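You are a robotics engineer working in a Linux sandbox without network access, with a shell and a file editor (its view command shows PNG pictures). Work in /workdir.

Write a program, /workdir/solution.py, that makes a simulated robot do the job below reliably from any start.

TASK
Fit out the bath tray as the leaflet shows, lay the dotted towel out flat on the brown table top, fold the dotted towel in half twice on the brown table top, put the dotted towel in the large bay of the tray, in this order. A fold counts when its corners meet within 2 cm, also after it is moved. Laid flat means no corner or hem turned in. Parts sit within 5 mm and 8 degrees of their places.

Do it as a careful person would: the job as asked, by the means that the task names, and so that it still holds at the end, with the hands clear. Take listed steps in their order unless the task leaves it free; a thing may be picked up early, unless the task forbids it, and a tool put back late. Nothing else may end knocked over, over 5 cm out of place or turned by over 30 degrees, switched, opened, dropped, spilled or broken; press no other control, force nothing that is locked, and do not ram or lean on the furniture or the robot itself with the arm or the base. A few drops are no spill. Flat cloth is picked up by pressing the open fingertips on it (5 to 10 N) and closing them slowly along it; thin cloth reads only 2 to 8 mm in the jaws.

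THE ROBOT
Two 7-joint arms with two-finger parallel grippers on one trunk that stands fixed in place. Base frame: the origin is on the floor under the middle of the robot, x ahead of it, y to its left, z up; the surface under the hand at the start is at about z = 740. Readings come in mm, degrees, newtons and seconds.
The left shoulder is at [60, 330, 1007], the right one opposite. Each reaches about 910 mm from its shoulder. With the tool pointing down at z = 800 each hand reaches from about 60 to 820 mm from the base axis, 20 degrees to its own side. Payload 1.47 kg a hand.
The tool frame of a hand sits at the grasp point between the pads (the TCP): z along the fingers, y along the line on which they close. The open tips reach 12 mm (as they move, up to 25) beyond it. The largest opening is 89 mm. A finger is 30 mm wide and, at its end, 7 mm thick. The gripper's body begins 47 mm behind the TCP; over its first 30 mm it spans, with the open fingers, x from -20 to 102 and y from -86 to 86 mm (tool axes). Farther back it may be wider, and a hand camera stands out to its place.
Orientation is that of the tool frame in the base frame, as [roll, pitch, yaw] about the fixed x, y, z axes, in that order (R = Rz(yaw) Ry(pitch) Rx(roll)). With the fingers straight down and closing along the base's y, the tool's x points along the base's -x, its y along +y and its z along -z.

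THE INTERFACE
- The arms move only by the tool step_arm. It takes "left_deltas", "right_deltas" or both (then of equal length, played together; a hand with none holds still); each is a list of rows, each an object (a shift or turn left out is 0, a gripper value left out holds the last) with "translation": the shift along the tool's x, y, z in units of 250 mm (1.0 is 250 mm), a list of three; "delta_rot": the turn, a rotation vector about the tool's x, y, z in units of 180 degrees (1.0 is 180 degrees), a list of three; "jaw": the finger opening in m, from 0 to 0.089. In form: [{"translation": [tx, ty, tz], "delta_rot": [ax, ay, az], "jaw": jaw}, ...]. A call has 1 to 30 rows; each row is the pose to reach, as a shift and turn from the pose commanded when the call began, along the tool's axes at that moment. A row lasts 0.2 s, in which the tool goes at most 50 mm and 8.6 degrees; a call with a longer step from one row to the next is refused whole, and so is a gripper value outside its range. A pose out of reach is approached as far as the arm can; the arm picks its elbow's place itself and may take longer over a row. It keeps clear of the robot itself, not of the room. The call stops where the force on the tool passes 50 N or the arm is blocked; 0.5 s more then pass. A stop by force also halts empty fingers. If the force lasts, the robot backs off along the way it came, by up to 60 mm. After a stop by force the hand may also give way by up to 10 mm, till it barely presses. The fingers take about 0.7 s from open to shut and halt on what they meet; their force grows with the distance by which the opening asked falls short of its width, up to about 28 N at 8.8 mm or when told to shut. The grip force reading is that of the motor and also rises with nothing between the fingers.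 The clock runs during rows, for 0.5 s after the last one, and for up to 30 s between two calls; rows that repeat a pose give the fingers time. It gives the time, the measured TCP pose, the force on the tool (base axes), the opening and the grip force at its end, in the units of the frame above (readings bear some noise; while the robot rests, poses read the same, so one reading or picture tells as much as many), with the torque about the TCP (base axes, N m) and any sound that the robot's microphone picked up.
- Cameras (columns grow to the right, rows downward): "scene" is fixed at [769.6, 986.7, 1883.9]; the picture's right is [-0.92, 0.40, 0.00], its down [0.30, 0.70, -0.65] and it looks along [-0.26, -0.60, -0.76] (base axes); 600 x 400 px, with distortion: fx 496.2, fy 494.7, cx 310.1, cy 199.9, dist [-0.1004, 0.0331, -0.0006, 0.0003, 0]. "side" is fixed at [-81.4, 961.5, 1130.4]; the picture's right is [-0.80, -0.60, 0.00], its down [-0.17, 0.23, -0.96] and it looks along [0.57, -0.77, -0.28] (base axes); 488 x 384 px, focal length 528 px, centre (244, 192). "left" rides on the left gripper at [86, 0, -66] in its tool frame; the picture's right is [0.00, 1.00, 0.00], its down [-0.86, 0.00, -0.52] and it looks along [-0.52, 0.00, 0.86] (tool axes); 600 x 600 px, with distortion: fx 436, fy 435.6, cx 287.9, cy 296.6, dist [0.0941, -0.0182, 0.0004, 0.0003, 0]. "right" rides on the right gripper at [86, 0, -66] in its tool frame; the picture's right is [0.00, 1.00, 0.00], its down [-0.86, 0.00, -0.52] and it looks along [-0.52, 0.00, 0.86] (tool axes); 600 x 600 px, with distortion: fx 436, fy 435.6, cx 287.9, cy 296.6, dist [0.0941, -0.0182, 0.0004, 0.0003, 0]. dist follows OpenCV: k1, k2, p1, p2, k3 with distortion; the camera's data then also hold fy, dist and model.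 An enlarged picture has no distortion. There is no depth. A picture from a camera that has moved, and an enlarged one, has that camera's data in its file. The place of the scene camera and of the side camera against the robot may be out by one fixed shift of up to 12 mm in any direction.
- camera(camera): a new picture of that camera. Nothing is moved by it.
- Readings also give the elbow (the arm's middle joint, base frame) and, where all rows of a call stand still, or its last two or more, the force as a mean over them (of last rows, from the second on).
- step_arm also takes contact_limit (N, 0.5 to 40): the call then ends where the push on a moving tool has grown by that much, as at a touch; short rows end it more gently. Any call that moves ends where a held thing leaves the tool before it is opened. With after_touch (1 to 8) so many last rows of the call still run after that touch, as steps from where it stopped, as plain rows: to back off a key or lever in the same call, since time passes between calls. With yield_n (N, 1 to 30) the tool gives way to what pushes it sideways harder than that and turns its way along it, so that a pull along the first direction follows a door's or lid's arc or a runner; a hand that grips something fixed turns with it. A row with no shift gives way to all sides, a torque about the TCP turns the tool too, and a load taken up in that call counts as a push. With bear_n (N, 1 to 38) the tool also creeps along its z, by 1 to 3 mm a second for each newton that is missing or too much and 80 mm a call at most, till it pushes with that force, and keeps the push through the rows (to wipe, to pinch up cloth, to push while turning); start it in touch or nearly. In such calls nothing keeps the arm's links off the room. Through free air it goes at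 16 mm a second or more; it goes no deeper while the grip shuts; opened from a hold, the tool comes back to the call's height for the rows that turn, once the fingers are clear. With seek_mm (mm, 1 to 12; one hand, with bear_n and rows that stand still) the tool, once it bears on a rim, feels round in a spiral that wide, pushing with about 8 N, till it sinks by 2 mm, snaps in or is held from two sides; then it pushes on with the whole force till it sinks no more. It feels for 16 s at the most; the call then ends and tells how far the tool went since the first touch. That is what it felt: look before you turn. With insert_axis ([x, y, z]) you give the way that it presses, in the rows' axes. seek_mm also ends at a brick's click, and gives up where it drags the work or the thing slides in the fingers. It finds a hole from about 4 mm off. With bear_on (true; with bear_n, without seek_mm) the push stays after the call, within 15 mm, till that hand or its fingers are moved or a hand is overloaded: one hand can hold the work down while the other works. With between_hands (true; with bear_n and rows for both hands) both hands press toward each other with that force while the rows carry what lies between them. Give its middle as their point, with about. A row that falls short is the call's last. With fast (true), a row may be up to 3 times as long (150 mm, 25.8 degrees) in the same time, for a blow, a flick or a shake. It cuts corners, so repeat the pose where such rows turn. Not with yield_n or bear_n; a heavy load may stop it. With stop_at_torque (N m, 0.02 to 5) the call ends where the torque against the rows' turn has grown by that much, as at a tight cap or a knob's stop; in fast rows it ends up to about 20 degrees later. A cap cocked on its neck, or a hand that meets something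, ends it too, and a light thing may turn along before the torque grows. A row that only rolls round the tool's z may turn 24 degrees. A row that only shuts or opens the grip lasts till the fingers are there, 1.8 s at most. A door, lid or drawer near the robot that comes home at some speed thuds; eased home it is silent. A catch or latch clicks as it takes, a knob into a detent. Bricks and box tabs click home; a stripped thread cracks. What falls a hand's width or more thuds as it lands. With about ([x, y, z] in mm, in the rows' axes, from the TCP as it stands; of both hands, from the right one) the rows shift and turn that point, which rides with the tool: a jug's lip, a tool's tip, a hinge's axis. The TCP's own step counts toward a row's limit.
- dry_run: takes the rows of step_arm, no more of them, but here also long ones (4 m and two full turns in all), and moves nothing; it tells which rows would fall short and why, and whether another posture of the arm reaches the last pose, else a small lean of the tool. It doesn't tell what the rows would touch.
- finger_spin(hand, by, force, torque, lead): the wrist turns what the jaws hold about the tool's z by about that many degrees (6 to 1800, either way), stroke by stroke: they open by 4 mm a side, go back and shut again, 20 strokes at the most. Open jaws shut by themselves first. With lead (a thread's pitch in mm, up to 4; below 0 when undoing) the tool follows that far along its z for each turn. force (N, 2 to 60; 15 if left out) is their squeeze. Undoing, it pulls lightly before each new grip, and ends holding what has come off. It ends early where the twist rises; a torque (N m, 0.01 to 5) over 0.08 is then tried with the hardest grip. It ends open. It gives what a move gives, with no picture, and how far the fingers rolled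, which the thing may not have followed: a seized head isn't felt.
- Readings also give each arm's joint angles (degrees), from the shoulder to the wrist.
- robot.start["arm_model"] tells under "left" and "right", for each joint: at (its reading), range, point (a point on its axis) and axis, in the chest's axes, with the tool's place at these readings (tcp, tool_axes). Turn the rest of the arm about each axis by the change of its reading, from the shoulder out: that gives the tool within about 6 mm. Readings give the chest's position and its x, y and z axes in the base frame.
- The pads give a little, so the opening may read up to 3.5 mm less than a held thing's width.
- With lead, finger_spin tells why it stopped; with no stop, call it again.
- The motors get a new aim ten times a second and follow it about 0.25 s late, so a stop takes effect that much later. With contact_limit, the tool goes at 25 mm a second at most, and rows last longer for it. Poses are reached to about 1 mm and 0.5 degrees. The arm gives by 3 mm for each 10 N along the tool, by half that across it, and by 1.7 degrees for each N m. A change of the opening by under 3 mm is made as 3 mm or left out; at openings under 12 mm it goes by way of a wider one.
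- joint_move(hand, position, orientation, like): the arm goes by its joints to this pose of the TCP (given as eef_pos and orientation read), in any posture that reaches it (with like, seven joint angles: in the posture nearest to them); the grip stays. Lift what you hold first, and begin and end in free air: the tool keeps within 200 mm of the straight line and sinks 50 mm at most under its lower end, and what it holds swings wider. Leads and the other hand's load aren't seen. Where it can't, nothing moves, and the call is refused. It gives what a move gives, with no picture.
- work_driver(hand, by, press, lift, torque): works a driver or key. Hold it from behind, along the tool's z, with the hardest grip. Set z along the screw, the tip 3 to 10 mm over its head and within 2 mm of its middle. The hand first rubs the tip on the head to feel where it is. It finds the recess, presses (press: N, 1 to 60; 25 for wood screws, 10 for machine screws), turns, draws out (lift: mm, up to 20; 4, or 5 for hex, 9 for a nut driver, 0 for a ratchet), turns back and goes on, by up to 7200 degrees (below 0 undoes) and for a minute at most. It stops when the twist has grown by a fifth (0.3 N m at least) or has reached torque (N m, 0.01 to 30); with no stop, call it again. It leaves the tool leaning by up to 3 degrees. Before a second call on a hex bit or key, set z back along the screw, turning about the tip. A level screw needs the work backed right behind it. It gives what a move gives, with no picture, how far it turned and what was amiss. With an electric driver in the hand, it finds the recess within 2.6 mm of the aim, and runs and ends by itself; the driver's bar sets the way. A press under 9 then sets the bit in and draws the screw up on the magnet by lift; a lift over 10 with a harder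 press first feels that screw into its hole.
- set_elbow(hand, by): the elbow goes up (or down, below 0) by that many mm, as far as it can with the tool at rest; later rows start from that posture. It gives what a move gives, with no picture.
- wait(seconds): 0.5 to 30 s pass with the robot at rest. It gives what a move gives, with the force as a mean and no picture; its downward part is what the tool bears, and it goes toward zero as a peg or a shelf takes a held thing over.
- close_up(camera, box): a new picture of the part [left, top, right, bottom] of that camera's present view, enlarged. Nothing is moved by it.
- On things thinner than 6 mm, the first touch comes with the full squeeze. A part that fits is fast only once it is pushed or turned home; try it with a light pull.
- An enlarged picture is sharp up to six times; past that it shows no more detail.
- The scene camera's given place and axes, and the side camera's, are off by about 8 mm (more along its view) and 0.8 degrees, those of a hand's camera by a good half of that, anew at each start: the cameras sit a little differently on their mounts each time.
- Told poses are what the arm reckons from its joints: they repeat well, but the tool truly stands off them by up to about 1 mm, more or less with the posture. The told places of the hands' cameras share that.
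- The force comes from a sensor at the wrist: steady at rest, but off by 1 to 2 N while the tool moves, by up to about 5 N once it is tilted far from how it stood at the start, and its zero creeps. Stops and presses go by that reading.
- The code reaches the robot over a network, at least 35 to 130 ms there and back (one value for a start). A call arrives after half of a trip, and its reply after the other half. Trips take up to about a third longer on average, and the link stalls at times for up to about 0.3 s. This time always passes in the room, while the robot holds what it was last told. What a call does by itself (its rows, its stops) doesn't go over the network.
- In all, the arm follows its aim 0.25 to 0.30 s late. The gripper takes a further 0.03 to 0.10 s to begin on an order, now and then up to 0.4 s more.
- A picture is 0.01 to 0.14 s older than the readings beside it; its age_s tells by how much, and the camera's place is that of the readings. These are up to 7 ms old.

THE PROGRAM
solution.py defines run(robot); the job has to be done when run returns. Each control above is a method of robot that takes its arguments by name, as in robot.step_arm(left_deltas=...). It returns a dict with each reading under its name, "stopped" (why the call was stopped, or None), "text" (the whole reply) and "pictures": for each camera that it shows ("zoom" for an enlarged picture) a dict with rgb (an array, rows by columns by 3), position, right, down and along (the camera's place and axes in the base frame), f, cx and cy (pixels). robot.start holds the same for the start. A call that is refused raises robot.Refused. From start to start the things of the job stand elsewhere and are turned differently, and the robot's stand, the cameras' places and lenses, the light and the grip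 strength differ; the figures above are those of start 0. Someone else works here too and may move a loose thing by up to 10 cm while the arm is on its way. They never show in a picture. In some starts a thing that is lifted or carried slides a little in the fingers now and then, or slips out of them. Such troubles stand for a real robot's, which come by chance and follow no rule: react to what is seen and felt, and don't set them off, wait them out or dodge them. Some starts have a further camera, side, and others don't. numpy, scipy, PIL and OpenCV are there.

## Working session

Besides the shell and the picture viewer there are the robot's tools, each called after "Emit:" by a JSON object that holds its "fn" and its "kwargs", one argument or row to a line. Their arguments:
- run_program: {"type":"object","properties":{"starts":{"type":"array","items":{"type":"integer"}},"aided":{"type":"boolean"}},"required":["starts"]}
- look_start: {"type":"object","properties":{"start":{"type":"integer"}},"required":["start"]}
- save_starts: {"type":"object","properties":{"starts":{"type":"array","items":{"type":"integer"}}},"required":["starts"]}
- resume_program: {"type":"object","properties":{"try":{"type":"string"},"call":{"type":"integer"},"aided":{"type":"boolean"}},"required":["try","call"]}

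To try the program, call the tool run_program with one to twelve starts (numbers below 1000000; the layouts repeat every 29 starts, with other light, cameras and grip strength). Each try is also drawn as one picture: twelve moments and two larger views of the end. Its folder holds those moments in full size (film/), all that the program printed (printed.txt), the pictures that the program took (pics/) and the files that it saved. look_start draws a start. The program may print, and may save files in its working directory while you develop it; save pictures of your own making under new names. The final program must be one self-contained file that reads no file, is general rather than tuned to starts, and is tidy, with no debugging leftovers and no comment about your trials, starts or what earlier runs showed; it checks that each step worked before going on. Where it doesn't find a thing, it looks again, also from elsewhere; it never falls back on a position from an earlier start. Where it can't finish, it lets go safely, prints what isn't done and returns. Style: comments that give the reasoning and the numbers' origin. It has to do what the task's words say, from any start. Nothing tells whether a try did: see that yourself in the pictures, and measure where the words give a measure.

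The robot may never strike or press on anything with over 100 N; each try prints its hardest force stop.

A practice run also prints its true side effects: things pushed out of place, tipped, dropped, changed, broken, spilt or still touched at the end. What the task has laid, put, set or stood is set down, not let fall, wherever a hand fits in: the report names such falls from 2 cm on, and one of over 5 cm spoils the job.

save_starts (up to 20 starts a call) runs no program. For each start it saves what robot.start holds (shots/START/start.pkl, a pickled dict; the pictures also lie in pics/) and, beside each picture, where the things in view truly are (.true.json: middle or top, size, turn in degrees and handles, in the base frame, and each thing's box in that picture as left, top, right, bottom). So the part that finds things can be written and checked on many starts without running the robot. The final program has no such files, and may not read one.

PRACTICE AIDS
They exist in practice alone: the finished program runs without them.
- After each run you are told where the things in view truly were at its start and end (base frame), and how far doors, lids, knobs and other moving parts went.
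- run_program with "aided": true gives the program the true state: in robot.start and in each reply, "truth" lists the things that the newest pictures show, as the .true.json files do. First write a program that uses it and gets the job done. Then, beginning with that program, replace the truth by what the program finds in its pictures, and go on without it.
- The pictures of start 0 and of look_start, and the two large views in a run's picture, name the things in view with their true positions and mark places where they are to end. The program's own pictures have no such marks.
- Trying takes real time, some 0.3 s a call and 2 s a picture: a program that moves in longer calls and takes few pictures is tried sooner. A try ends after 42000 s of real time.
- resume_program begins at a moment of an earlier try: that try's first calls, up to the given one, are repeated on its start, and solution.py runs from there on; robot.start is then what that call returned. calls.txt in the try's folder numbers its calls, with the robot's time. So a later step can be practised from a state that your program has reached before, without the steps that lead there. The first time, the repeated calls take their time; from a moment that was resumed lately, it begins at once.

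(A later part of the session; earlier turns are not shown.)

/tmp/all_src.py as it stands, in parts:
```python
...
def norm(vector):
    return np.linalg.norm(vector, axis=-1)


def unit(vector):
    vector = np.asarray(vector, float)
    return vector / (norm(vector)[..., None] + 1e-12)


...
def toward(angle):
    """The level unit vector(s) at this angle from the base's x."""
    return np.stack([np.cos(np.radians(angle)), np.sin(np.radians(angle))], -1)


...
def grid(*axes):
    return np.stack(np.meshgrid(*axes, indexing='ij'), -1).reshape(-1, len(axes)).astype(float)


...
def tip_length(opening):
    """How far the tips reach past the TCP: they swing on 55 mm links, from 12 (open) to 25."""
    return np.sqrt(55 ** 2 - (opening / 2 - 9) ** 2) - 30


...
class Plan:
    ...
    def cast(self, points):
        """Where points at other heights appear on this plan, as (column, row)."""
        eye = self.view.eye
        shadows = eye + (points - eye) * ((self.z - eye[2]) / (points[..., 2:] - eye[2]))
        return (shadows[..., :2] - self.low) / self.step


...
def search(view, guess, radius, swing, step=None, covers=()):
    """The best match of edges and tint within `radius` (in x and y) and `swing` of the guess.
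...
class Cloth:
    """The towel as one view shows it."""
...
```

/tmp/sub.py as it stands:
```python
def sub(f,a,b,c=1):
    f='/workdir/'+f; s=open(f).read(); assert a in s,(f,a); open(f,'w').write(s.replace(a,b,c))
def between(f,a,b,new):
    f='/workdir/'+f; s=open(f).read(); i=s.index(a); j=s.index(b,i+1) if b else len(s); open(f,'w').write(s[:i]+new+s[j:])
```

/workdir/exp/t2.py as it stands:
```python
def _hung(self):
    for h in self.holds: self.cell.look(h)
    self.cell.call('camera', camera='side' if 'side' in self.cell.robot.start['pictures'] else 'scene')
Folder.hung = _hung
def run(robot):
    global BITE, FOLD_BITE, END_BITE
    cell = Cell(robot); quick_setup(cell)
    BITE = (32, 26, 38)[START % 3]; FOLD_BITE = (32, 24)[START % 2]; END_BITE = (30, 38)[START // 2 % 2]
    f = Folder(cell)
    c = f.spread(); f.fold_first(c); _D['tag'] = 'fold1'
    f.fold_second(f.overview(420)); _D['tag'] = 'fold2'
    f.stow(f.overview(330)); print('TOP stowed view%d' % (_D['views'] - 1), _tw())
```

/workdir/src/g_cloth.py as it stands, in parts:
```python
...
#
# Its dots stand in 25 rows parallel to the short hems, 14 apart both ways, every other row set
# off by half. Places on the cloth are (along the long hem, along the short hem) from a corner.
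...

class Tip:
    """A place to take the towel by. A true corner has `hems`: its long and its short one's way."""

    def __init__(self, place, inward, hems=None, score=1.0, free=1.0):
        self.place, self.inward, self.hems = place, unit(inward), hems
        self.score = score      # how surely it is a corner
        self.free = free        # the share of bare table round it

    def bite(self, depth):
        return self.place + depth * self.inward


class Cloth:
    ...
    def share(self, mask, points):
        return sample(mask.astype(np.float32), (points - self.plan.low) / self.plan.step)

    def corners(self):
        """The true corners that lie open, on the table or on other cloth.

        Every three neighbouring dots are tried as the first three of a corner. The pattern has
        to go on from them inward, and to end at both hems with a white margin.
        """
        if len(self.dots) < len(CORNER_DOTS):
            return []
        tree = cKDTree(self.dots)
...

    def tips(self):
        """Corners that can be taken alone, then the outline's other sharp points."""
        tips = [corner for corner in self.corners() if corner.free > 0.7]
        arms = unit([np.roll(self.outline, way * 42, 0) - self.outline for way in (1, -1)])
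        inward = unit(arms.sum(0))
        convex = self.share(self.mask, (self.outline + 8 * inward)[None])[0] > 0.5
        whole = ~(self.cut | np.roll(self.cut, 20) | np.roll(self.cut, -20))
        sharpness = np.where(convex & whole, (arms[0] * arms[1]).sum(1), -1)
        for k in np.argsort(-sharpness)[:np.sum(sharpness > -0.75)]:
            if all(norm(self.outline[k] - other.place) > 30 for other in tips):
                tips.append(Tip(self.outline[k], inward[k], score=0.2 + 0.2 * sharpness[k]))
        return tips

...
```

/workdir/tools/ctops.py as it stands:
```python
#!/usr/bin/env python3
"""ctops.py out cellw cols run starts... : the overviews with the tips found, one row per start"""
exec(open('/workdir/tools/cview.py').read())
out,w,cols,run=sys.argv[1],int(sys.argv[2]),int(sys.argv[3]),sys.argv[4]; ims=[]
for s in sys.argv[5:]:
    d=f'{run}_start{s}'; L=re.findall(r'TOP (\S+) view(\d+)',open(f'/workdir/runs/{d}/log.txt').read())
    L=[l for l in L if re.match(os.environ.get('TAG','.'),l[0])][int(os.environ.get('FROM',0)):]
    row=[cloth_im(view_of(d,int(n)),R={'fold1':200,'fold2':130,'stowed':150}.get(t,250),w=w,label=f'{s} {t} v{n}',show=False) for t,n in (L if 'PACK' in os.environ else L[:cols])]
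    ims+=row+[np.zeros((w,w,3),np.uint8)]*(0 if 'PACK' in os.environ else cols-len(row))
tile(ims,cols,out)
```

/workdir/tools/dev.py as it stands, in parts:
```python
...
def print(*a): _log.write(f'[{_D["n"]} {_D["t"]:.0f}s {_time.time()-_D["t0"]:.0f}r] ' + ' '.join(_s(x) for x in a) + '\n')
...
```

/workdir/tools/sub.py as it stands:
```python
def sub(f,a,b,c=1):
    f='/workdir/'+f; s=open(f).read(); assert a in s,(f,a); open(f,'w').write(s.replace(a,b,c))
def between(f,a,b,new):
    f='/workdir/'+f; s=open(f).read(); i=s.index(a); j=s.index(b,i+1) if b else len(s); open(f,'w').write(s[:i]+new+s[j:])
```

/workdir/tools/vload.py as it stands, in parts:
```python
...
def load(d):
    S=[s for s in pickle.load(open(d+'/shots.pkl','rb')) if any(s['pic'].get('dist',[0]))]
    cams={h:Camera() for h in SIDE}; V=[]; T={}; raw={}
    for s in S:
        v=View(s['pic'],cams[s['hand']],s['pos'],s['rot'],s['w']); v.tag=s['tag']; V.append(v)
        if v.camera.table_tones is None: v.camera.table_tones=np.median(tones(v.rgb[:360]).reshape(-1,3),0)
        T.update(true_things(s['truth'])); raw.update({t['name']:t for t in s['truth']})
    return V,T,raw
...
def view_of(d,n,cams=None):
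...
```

View /tmp/v/a.png

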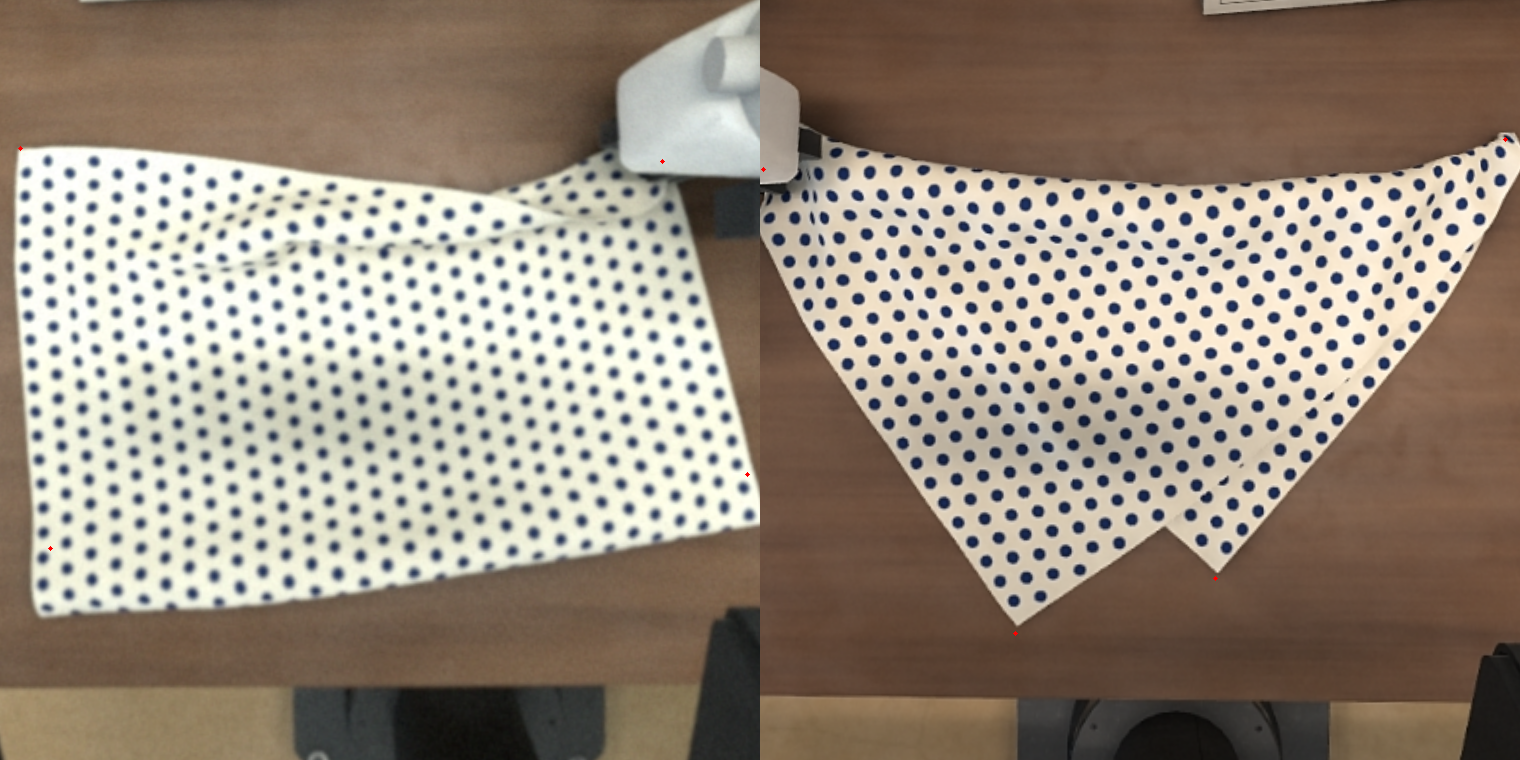

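```bash
cd /workdir; cat > /tmp/a.py <<'E'
exec(open('/workdir/tools/cview.py').read())
D={k:[] for k in ('01','12','23','30')}; LF={}
for f in glob.glob('runs/01[01]_*/views/*.pkl')+glob.glob('runs/009_*/views/[0-5].pkl'):
    s=pickle.load(open(f,'rb'))
    for t in s['truth'] or []:
        if 'towel' in t['name']:
            c=np.array(t['own_corners'])
            for k in D: D[k].append(round(norm(c[int(k[0])]-c[int(k[1])])))
print({k:sorted(set(v))[-6:] for k,v in D.items()})
for d,n,c in (('011_start1',20,(480,110)),('011_start4',13,(540,-30)),('011_start7',13,(540,100)),('011_start2',11,(340,270))):
    v=view_of(d,n); C=Cloth(v,np.array(c,float),55,742); t=cKDTree(C.dots); dd,ii=t.query(C.dots,7); inner=abs(C.dots-c).max(1)<32
    print(d,np.median(dd[inner],0),np.sqrt(np.median(dd[inner,3:])**2-np.median(dd[inner,1:3])**2/4))
E
python3 /tmp/a.py; cat > tools/pinches.py <<'E'
exec(open('/workdir/tools/cview.py').read())
for d in sorted(glob.glob(f'/workdir/runs/{sys.argv[1]}_*')):
    d=os.path.basename(d); L=open(f'/workdir/runs/{d}/log.txt').read().split('\n'); n=None
    for i,l in enumerate(L):
        m=re.search(r'TOP \S+ view(\d+)',l)
        if m: n=int(m[1])
        if '> pinch' in l:
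            c=np.array(view_of(d,n).raw['dotted towel']['own_corners']); bite=float(l.split()[-1]); G=re.findall(r'(left|right):\[<(\S+) (-?\d+),(-?\d+) a(-?\d+)',l)
            for j,(h,kind,x,y,a) in enumerate(G):
                p=np.array([float(x),float(y)]); k=norm(c[:,:2]-p).argmin(); o=c[k,:2]-p
                try:
                    touch=re.findall(h[0]+r'\d+ \[\S+?,\S+?,(\S+?),\S+ F\[\S+,(\S+)\] w(\S+)',' '.join(L[i+1:i+9]).split('PINCHED')[0].split('Trying')[0])
                    print(d[9:],h[0],kind,f'c{k} z{c[k,2]:.0f} bite {bite:.0f} true {bite-o@toward(float(a)):.0f} side {o@toward(float(a)+90):.0f} touch {float(touch[1][0])-tip_length(bite+12)-740:.1f} F{touch[1][1]} closed F{touch[2][1]} w{touch[2][2]} -> {touch[3][2]}','MISS'*(float(touch[3][2])<.7))
                except Exception as e: print(d,e)
E
python3 tools/pinches.py 011
```

```text
{'01': [308, 311, 313, 314, 315, 319], '12': [397, 398, 400, 401, 402, 404], '23': [298, 299, 300, 301, 302, 303], '30': [382, 383, 387, 388, 389, 392]}
011_start1 [ 0.   13.73 13.82 14.99 15.15 15.25 15.39] 13.545104110582699
011_start4 [ 0.   13.47 13.64 15.24 15.39 15.46 15.58] 13.868074733766472
011_start7 [ 0.   13.72 13.82 14.27 14.99 15.22 15.46] 13.459155085720386
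011_start2 [ 0.   13.64 13.87 15.04 15.32 15.54 15.64] 13.864133168163841
0 l C- c3 z741 bite 32 true 31 side -4 touch 1.8 F0.9 closed F4.8 w2.9 -> 2.9 
0 r C- c1 z748 bite 32 true 31 side 3 touch 3.1 F1.8 closed F2.9 w1.5 -> 1.5 
0 l C+ c2 z750 bite 32 true 8 side -23 touch 3.2 F0.8 closed F4.8 w2.9 -> 2.9 
0 l pt c2 z741 bite 32 true 29 side -0 touch 3.4 F1.2 closed F2.8 w0.0 -> 0.0 MISS
0 l pt c2 z741 bite 32 true 30 side 0 touch 3.2 F1.2 closed F2.6 w0.0 -> 0.0 MISS
0 l C- c1 z762 bite 32 true 18 side -6 touch 2.3 F0.7 closed F2.2 w2.9 -> 2.9 
0 l C- c3 z744 bite 32 true -62 side 38 touch 3.0 F1.2 closed F5.4 w2.9 -> 2.9 
1 l pt c1 z750 bite 26 true 27 side 1 touch 2.0 F1.0 closed F2.6 w2.0 -> 2.0 
1 r C- c3 z742 bite 26 true 28 side 0 touch 2.2 F1.3 closed F4.2 w2.3 -> 2.3 
1 l C- c1 z751 bite 26 true 24 side 4 touch 1.6 F1.1 closed F3.4 w2.3 -> 2.3 
1 l pt c0 z741 bite 26 true 26 side -1 touch 1.8 F1.8 closed F4.9 w0.0 -> 0.0 MISS
1 l pt c0 z741 bite 26 true 26 side -2 touch 1.8 F2.4 closed F5.2 w2.0 -> 2.0 
1 l pt c0 z742 bite 26 true 26 side -1 touch 2.0 F0.8 closed F3.8 w0.0 -> 0.0 MISS
1 l pt c0 z755 bite 26 true 25 side 5 touch 1.8 F1.0 closed F3.7 w2.0 -> 2.0 
10 l C- c3 z741 bite 26 true 33 side -4 touch 1.1 F1.4 closed F3.2 w2.4 -> 2.4 
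10 r C- c1 z749 bite 26 true 27 side -9 touch 2.3 F0.9 closed F2.4 w0.0 -> 0.0 MISS
2 l pt c1 z752 bite 38 true 50 side -3 touch 6.7 F1.4 closed F2.7 w4.3 -> 4.1 
2 r pt c3 z741 bite 38 true 23 side -10 touch 1.6 F1.1 closed F4.8 w10.3 -> 10.3 
2 l C- c0 z741 bite 38 true -374 side 167 touch 2.0 F1.0 closed F4.3 w4.1 -> 4.1 
2 r pt c1 z752 bite 38 true 35 side -20 touch 2.4 F1.3 closed F7.5 w6.7 -> 3.1 
2 r pt c1 z752 bite 38 true 24 side 17 touch 2.9 F1.6 closed F5.6 w3.6 -> 3.1 
2 r pt c1 z752 bite 38 true 28 side 6 touch 3.1 F1.7 closed F5.9 w4.3 -> 3.1 
24 l C- c3 z741 bite 32 true 31 side -2 touch 2.0 F1.4 closed F4.9 w2.9 -> 2.9 
24 r pt c1 z752 bite 32 true 36 side 1 touch 4.4 F1.6 closed F3.0 w0.4 -> 0.8 
26 l pt c1 z752 bite 38 true 44 side -4 touch 3.6 F1.2 closed F3.5 w2.3 -> 1.9 
26 r pt c3 z741 bite 38 true 24 side -14 touch 2.6 F1.9 closed F4.7 w3.0 -> 3.0 
3 l pt c1 z746 bite 32 true 34 side 1 touch 3.8 F1.0 closed F2.2 w0.0 -> 0.0 MISS
3 r C- c3 z741 bite 32 true 28 side -6 touch 1.6 F1.3 closed F5.4 w2.8 -> 2.8 
4 l C- c3 z741 bite 26 true 28 side 4 touch 2.2 F1.3 closed F4.2 w2.3 -> 2.3 
4 r C- c1 z747 bite 26 true 25 side 7 touch 2.1 F0.7 closed F3.0 w1.6 -> 1.6 
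4 l pt c2 z741 bite 26 true 29 side 3 touch 1.8 F0.8 closed F5.5 w2.0 -> 2.0 
7 l C- c3 z743 bite 26 true 31 side 1 touch 2.1 F1.0 closed F5.0 w2.8 -> 2.8 
7 r pt c1 z757 bite 26 true 27 side -6 touch 2.2 F1.1 closed F3.3 w2.5 -> 2.5 
7 r pt c1 z765 bite 26 true 25 side 6 touch 3.1 F1.3 closed F3.1 w3.2 -> 2.8 
7 r pt c1 z758 bite 26 true 26 side -5 touch 2.9 F1.3 closed F2.8 w3.2 -> 3.2 
7 r pt c1 z756 bite 26 true 28 side -4 touch 3.2 F1.3 closed F3.1 w3.2 -> 3.2 
7 r pt c1 z748 bite 26 true 34 side 8 touch 2.8 F1.9 closed F4.4 w3.5 -> 3.5 
7 r pt c1 z750 bite 26 true 30 side -3 touch 2.6 F1.6 closed F3.4 w8.8 -> 8.8 
9 l C+ c0 z741 bite 32 true -28 side -34 touch 8.7 F1.5 closed F3.6 w2.9 -> 2.9 
9 r C- c3 z741 bite 32 true 36 side -1 touch 2.1 F0.5 closed F3.3 w2.5 -> 2.5 
9 l pt c0 z743 bite 32 true 33 side 1 touch 1.9 F0.8 closed F4.9 w2.1 -> 2.1 
```

```bash
cd /workdir; python3 - <<'E'
exec(open('/workdir/tools/sub.py').read())
f='src/g_cloth.py'
between(f,"# Its dots stand","class Tip:",'''# Its dots stand in 30 rows parallel to the short hems, 13.7 apart both ways, every other row set
# off by half. Places on the cloth are (along the long hem, along the short hem) from a corner.
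# A fold cuts through dots and a hem never does, which tells a corner from a mere point.
# ---------------------------------------------------------------------------------------------

LONG, SHORT = 410.0, 300.0
HALF_PITCH = 6.83


class CornerPattern:
    """The dots round a corner; the row along its short hem is a full one or an offset one."""

    def __init__(self, offset):
        steps = grid(range(-3, 10, 2), range(10))
        steps = steps[((steps[:, 0] // 2 + steps[:, 1] + offset) % 2 == 1) & (steps.sum(1) < 11)]
        dots = HALF_PITCH * steps[np.argsort(steps.max(1) + steps.sum(1) / 2)]
        self.dots = dots[dots.min(1) > 0]
        self.left_out = dots[(dots[:, 0] > 0) & (dots[:, 1] == 0)][:2]  # the hem would cut them
        self.beyond = dots[(dots[:, 0] < 0) & (dots[:, 1] > 0)][:5]

    def carry(self, found, places):
        """Where places on the cloth lie, going by the nearest of the dots found so far."""
        known = np.c_[self.dots[:found.shape[1]], np.ones(found.shape[1])]
        shares = []
        for place in places:
            weights = np.exp(-norm(known[:, :2] - place) / 9)
            shares.append([*place, 1] @ np.linalg.pinv(known * weights[:, None]) * weights)
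        return np.array(shares) @ found

    def hems(self, found):
        """What a millimetre along either hem comes to on the table."""
        known = self.dots[:found.shape[1]]
        return np.linalg.pinv(known - known.mean(0)) @ found


''')
between(f,"    def corners(self):","    def tips(self):",'''    def match(self, pattern):
        """Try every three neighbouring dots as the first three of a corner.

        The pattern has to go on from them inward, and to end at both hems with a white margin.
        """
        tree = cKDTree(self.dots)
        near = tree.query(self.dots, 7)[1]
        found = np.vstack([self.dots[near[:, [0, *pair]]]
                           for pair in itertools.permutations(range(1, 7), 2)])
        fit, weights = 0, 1 / pattern.dots[3:].sum(1)
        for place, weight in zip(pattern.dots[3:], weights / weights.sum()):
            guess = pattern.carry(found, [place])
            miss, index = tree.query(guess)
            found = np.hstack([found, np.where(miss[..., None] < 4.5, self.dots[index], guess)])
            fit = fit + weight * np.clip(1.4 - miss[:, 0] / 4, 0, 1)

        def beside_hems(mask, inset, line):
            return np.minimum(*[self.share(mask, pattern.carry(found, places)).mean(1)
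                                for places in (grid([inset], line), grid(line, [inset]))])

        margin = beside_hems(self.white, 2.0, np.arange(3, 46, 2))
        free = beside_hems(self.plan.seen & ~self.mask, -5, np.arange(0, 30, 2))
        left_out = self.share(self.white, pattern.carry(found, pattern.left_out + [0, 2])).mean(1)
        goes_on = (tree.query(pattern.carry(found, pattern.beyond))[0] < 3).mean(1)
        hems = pattern.hems(found[:, :7])
        most, least = np.linalg.svd(hems, compute_uv=False).T
        regular = np.clip(2 * least - 0.6, 0, 1) * np.clip(4.6 - 3 * most, 0, 1)
        scores = fit * regular * margin * (0.5 + 0.5 * left_out) * np.minimum(1.2 - goes_on, 1)
        places = pattern.carry(found, [(0, 0)])[:, 0]
        tips = [Tip(places[k], hems[k].sum(0), unit(hems[k]), scores[k], free[k])
                for k in np.flatnonzero(scores + 0.35 * free > THR)]
        for t, k in zip(tips, np.flatnonzero(scores + 0.35 * free > THR)): t.dbg = np.array([fit[k], margin[k], left_out[k], goes_on[k], most[k], least[k]])
        return tips

    def corners(self):
        """The true corners that lie open, on the table or on other cloth; the surest first."""
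        corners = []
        if len(self.dots) > 12:
            matches = self.match(CornerPattern(0)) + self.match(CornerPattern(1))
            for corner in sorted(matches, key=lambda corner: -corner.score - corner.free):
                if all(norm(corner.place - other.place) > 20 for other in corners):
                    corners.append(corner)
        return corners

''')
sub(f,"HALF_PITCH = 6.83\n","HALF_PITCH = 6.83\nTHR = 0.7\n")
E
cat > /tmp/a.py <<'E'
exec(open('/workdir/tools/cview.py').read())
rows=[]
for d in sorted(glob.glob('runs/01[01]_*')):
    d=os.path.basename(d); last=None
    for tag,n in re.findall(r'TOP (\S+) view(\d+)',open(f'runs/{d}/log.txt').read()):
        v=view_of(d,int(n)); t=v.raw.get('dotted towel')
        if not t or tag=='trail' or t['own_corners']==last: continue
        last=t['own_corners']; C=Cloth(v,np.array(t['centre']),280); tc=np.array([C.plan.cast(np.array(q,float))*C.plan.step+C.plan.low for q in last])
        for k in C.corners(): e=norm(tc-k.place); rows.append((k.free>.7,e.min()<12,k.score,k.free,f'{d[1:3]}/{d[9:]}/{n} c{e.argmin()} {e.min():.0f}',k.dbg,d,int(n),k.place))
pickle.dump(rows,open('/tmp/rows.pkl','wb'))
for fr in (1,0):
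  for ok in (1,0):
    R=sorted([r for r in rows if r[0]==fr and r[1]==ok],key=lambda r:-r[2]); print('free',fr,'true',ok,len(R),[round(100*r[2]) for r in R][:60])
    for r in (R[-5:] if ok else R[:7]): print('   %.2f %.2f'%r[2:4],r[4],r[5])
E
time python3 /tmp/a.py
```

```text
free 1 true 1 42 [100, 100, 100, 100, 100, 100, 100, 100, 100, 100, 100, 100, 100, 99, 99, 99, 99, 99, 96, 95, 91, 91, 90, 90, 88, 88, 87, 82, 81, 81, 80, 79, 77, 75, 72, 68, 67, 65, 45, 42, 41, 37]
   0.65 0.84 11/1/14 c1 9 [0.98 0.73 0.84 0.   1.03 0.82]
   0.45 1.00 11/22/4 c3 8 [0.83 0.95 0.5  0.   1.05 0.68]
   0.42 1.00 10/22/4 c3 8 [0.81 0.98 0.5  0.   1.05 0.65]
   0.41 1.00 10/10/4 c1 4 [0.72 0.83 0.5  0.   0.88 0.76]
   0.37 1.00 11/0/4 c1 4 [0.52 0.99 0.5  0.   0.94 0.78]
free 1 true 0 39 [75, 74, 71, 70, 69, 63, 57, 54, 53, 53, 53, 53, 53, 52, 51, 50, 49, 49, 48, 48, 48, 48, 47, 47, 47, 46, 46, 45, 45, 44, 44, 41, 41, 41, 40, 40, 37, 36, 36]
   0.75 1.00 11/10/4 c3 16 [0.91 1.   1.   0.   0.97 0.71]
   0.74 1.00 10/24/8 c1 42 [0.92 0.81 1.   0.   1.06 1.04]
   0.71 1.00 10/24/8 c0 32 [0.98 0.73 1.   0.   1.1  0.92]
   0.70 1.00 10/10/4 c3 16 [0.89 1.   1.   0.   0.97 0.69]
   0.69 0.81 11/4/13 c1 17 [0.79 0.88 1.   0.   1.07 0.89]
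   0.63 0.80 11/9/4 c2 88 [0.78 0.91 0.79 0.   0.95 0.89]
   0.57 0.72 11/1/22 c1 100 [0.99 0.77 0.5  0.2  1.16 0.99]
free 0 true 1 35 [100, 100, 100, 100, 100, 100, 99, 99, 98, 97, 97, 94, 94, 93, 92, 92, 91, 87, 86, 85, 85, 84, 83, 81, 80, 79, 78, 75, 73, 65, 64, 64, 61, 61, 60]
   0.64 0.66 10/2/12 c1 4 [0.81 0.8  1.   0.   0.98 0.93]
   0.64 0.27 11/4/17 c3 10 [1.   0.88 0.46 0.2  1.13 0.95]
   0.61 0.61 11/0/16 c1 7 [0.86 0.95 0.5  0.   0.99 0.92]
   0.61 0.45 11/3/8 c2 3 [0.96 0.85 0.5  0.2  1.02 0.83]
   0.60 0.46 11/3/11 c2 11 [0.93 0.81 1.   0.4  1.04 0.84]
free 0 true 0 862 [100, 100, 100, 100, 100, 100, 100, 100, 99, 99, 99, 98, 98, 98, 98, 98, 98, 98, 98, 98, 98, 98, 97, 97, 97, 97, 96, 96, 96, 96, 95, 95, 95, 95, 95, 94, 94, 94, 94, 94, 94, 93, 93, 93, 93, 93, 92, 92, 92, 92, 92, 92, 92, 92, 92, 92, 92, 92, 91, 91]
   1.00 0.00 11/22/4 c0 39 [1.  1.  1.  0.  1.1 1. ]
   1.00 0.00 11/7/4 c2 49 [1.   1.   1.   0.2  1.15 1.06]
   1.00 0.00 11/0/10 c0 20 [1.   1.   1.   0.   1.07 0.98]
   1.00 0.00 10/2/12 c2 81 [1.   1.   1.   0.2  1.06 0.84]
   1.00 0.00 11/1/22 c3 82 [1.   1.   1.   0.2  1.01 0.84]
   1.00 0.00 10/7/4 c2 46 [1.   1.   1.   0.   1.2  1.05]
   1.00 0.00 10/22/4 c0 38 [1.   1.   1.   0.   1.11 0.96]
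real	0m15.599s
user	0m15.473s
sys	0m0.969s
```

```bash
cd /workdir
cat > tools/rooms.py <<'E'
import pickle,glob,numpy as np,re
L=pickle.load(open('/workdir/tools/layouts.pkl','rb')); F={}
for k,l in L.items():
    F.setdefault(k%29,{}).update({n:l[n] for n in ('leaflet','cypress bath tray') if n in l})
for f in glob.glob('/workdir/runs/0*_start*/views/[0-4].pkl')+glob.glob('/workdir/runs/006*/shots.pkl'):
    k=int(re.search(r'start(\d+)',f)[1])%29; s=pickle.load(open(f,'rb'))
    for s in (s[:3] if isinstance(s,list) else [s]):
        for t in s['truth'] or []:
            if t['name'] in('leaflet','cypress bath tray'): F[k].setdefault(t['name'],t)
C={}
for k,l in sorted(F.items()):
    if 'cypress bath tray' not in l: continue
    t=l['cypress bath tray']['centre']; e=t[0]-180; ty=t[1]+143
    if 'leaflet' not in l: print(k,e,ty,'?',end='; '); continue
    f=l['leaflet']; a=np.radians(f['yaw']+90); b=np.array([np.cos(a),np.sin(a)]); s=np.array([-b[1],b[0]]); foot=np.array(f['centre'][:2])-96*b
    C[k]=(e,ty,tuple((foot-210*s-[e,ty]).round().tolist()),tuple((foot+210*s-[e,ty]).round().tolist()))
print(); [print(k,c) for k,c in C.items()]; pickle.dump(C,open('/workdir/tools/rooms.pkl','wb'))
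E
python3 tools/rooms.py; ls runs/011_start1/pics | grep -E "side|scene" | grep png | tr '\n' ' '; python3 tools/sheet.py /tmp/v/a.png 3 520 $(ls runs/011_start1/pics/*s[ic]*.png | tail -3) $(ls runs/011_start7/pics/*s[ic]*.png | tail -1) $(ls runs/011_start4/pics/*s[ic]*.png | tail -1) $(ls runs/011_start1/pics/*left.png | tail -1)
```

```text
5 345.0 -257.0 ?; 6 345.0 -307.0 ?; 8 395.0 -157.0 ?; 11 395.0 -207.0 ?; 12 395.0 -157.0 ?; 13 395.0 -307.0 ?; 15 345.0 -157.0 ?; 18 345.0 -157.0 ?; 19 395.0 -257.0 ?; 25 345.0 -207.0 ?; 27 295.0 -307.0 ?; 28 395.0 -157.0 ?; 
0 (295.0, -107.0, (360.0, -164.0), (389.0, 255.0))
1 (345.0, -157.0, (409.0, 19.0), (395.0, 439.0))
2 (195.0, -107.0, (437.0, -9.0), (415.0, 411.0))
3 (345.0, -207.0, (417.0, -177.0), (351.0, 237.0))
4 (395.0, -257.0, (419.0, -28.0), (353.0, 386.0))
7 (395.0, -257.0, (427.0, -147.0), (390.0, 272.0))
9 (395.0, -157.0, (327.0, -175.0), (364.0, 244.0))
10 (245.0, -257.0, (383.0, -88.0), (361.0, 332.0))
14 (295.0, -207.0, (482.0, 14.0), (445.0, 433.0))
16 (245.0, -157.0, (404.0, -156.0), (331.0, 257.0))
17 (395.0, -207.0, (348.0, -26.0), (485.0, 371.0))
20 (345.0, -207.0, (399.0, -129.0), (457.0, 287.0))
21 (395.0, -307.0, (455.0, -39.0), (463.0, 381.0))
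22 (395.0, -307.0, (379.0, -0.0), (350.0, 419.0))
23 (395.0, -257.0, (456.0, -66.0), (442.0, 354.0))
24 (395.0, -157.0, (478.0, -84.0), (478.0, 336.0))
26 (295.0, -207.0, (483.0, -176.0), (353.0, 223.0))
000_scene.png 000_side.png 068_side.png 091_side.png 122_side.png 153_side.png 
```

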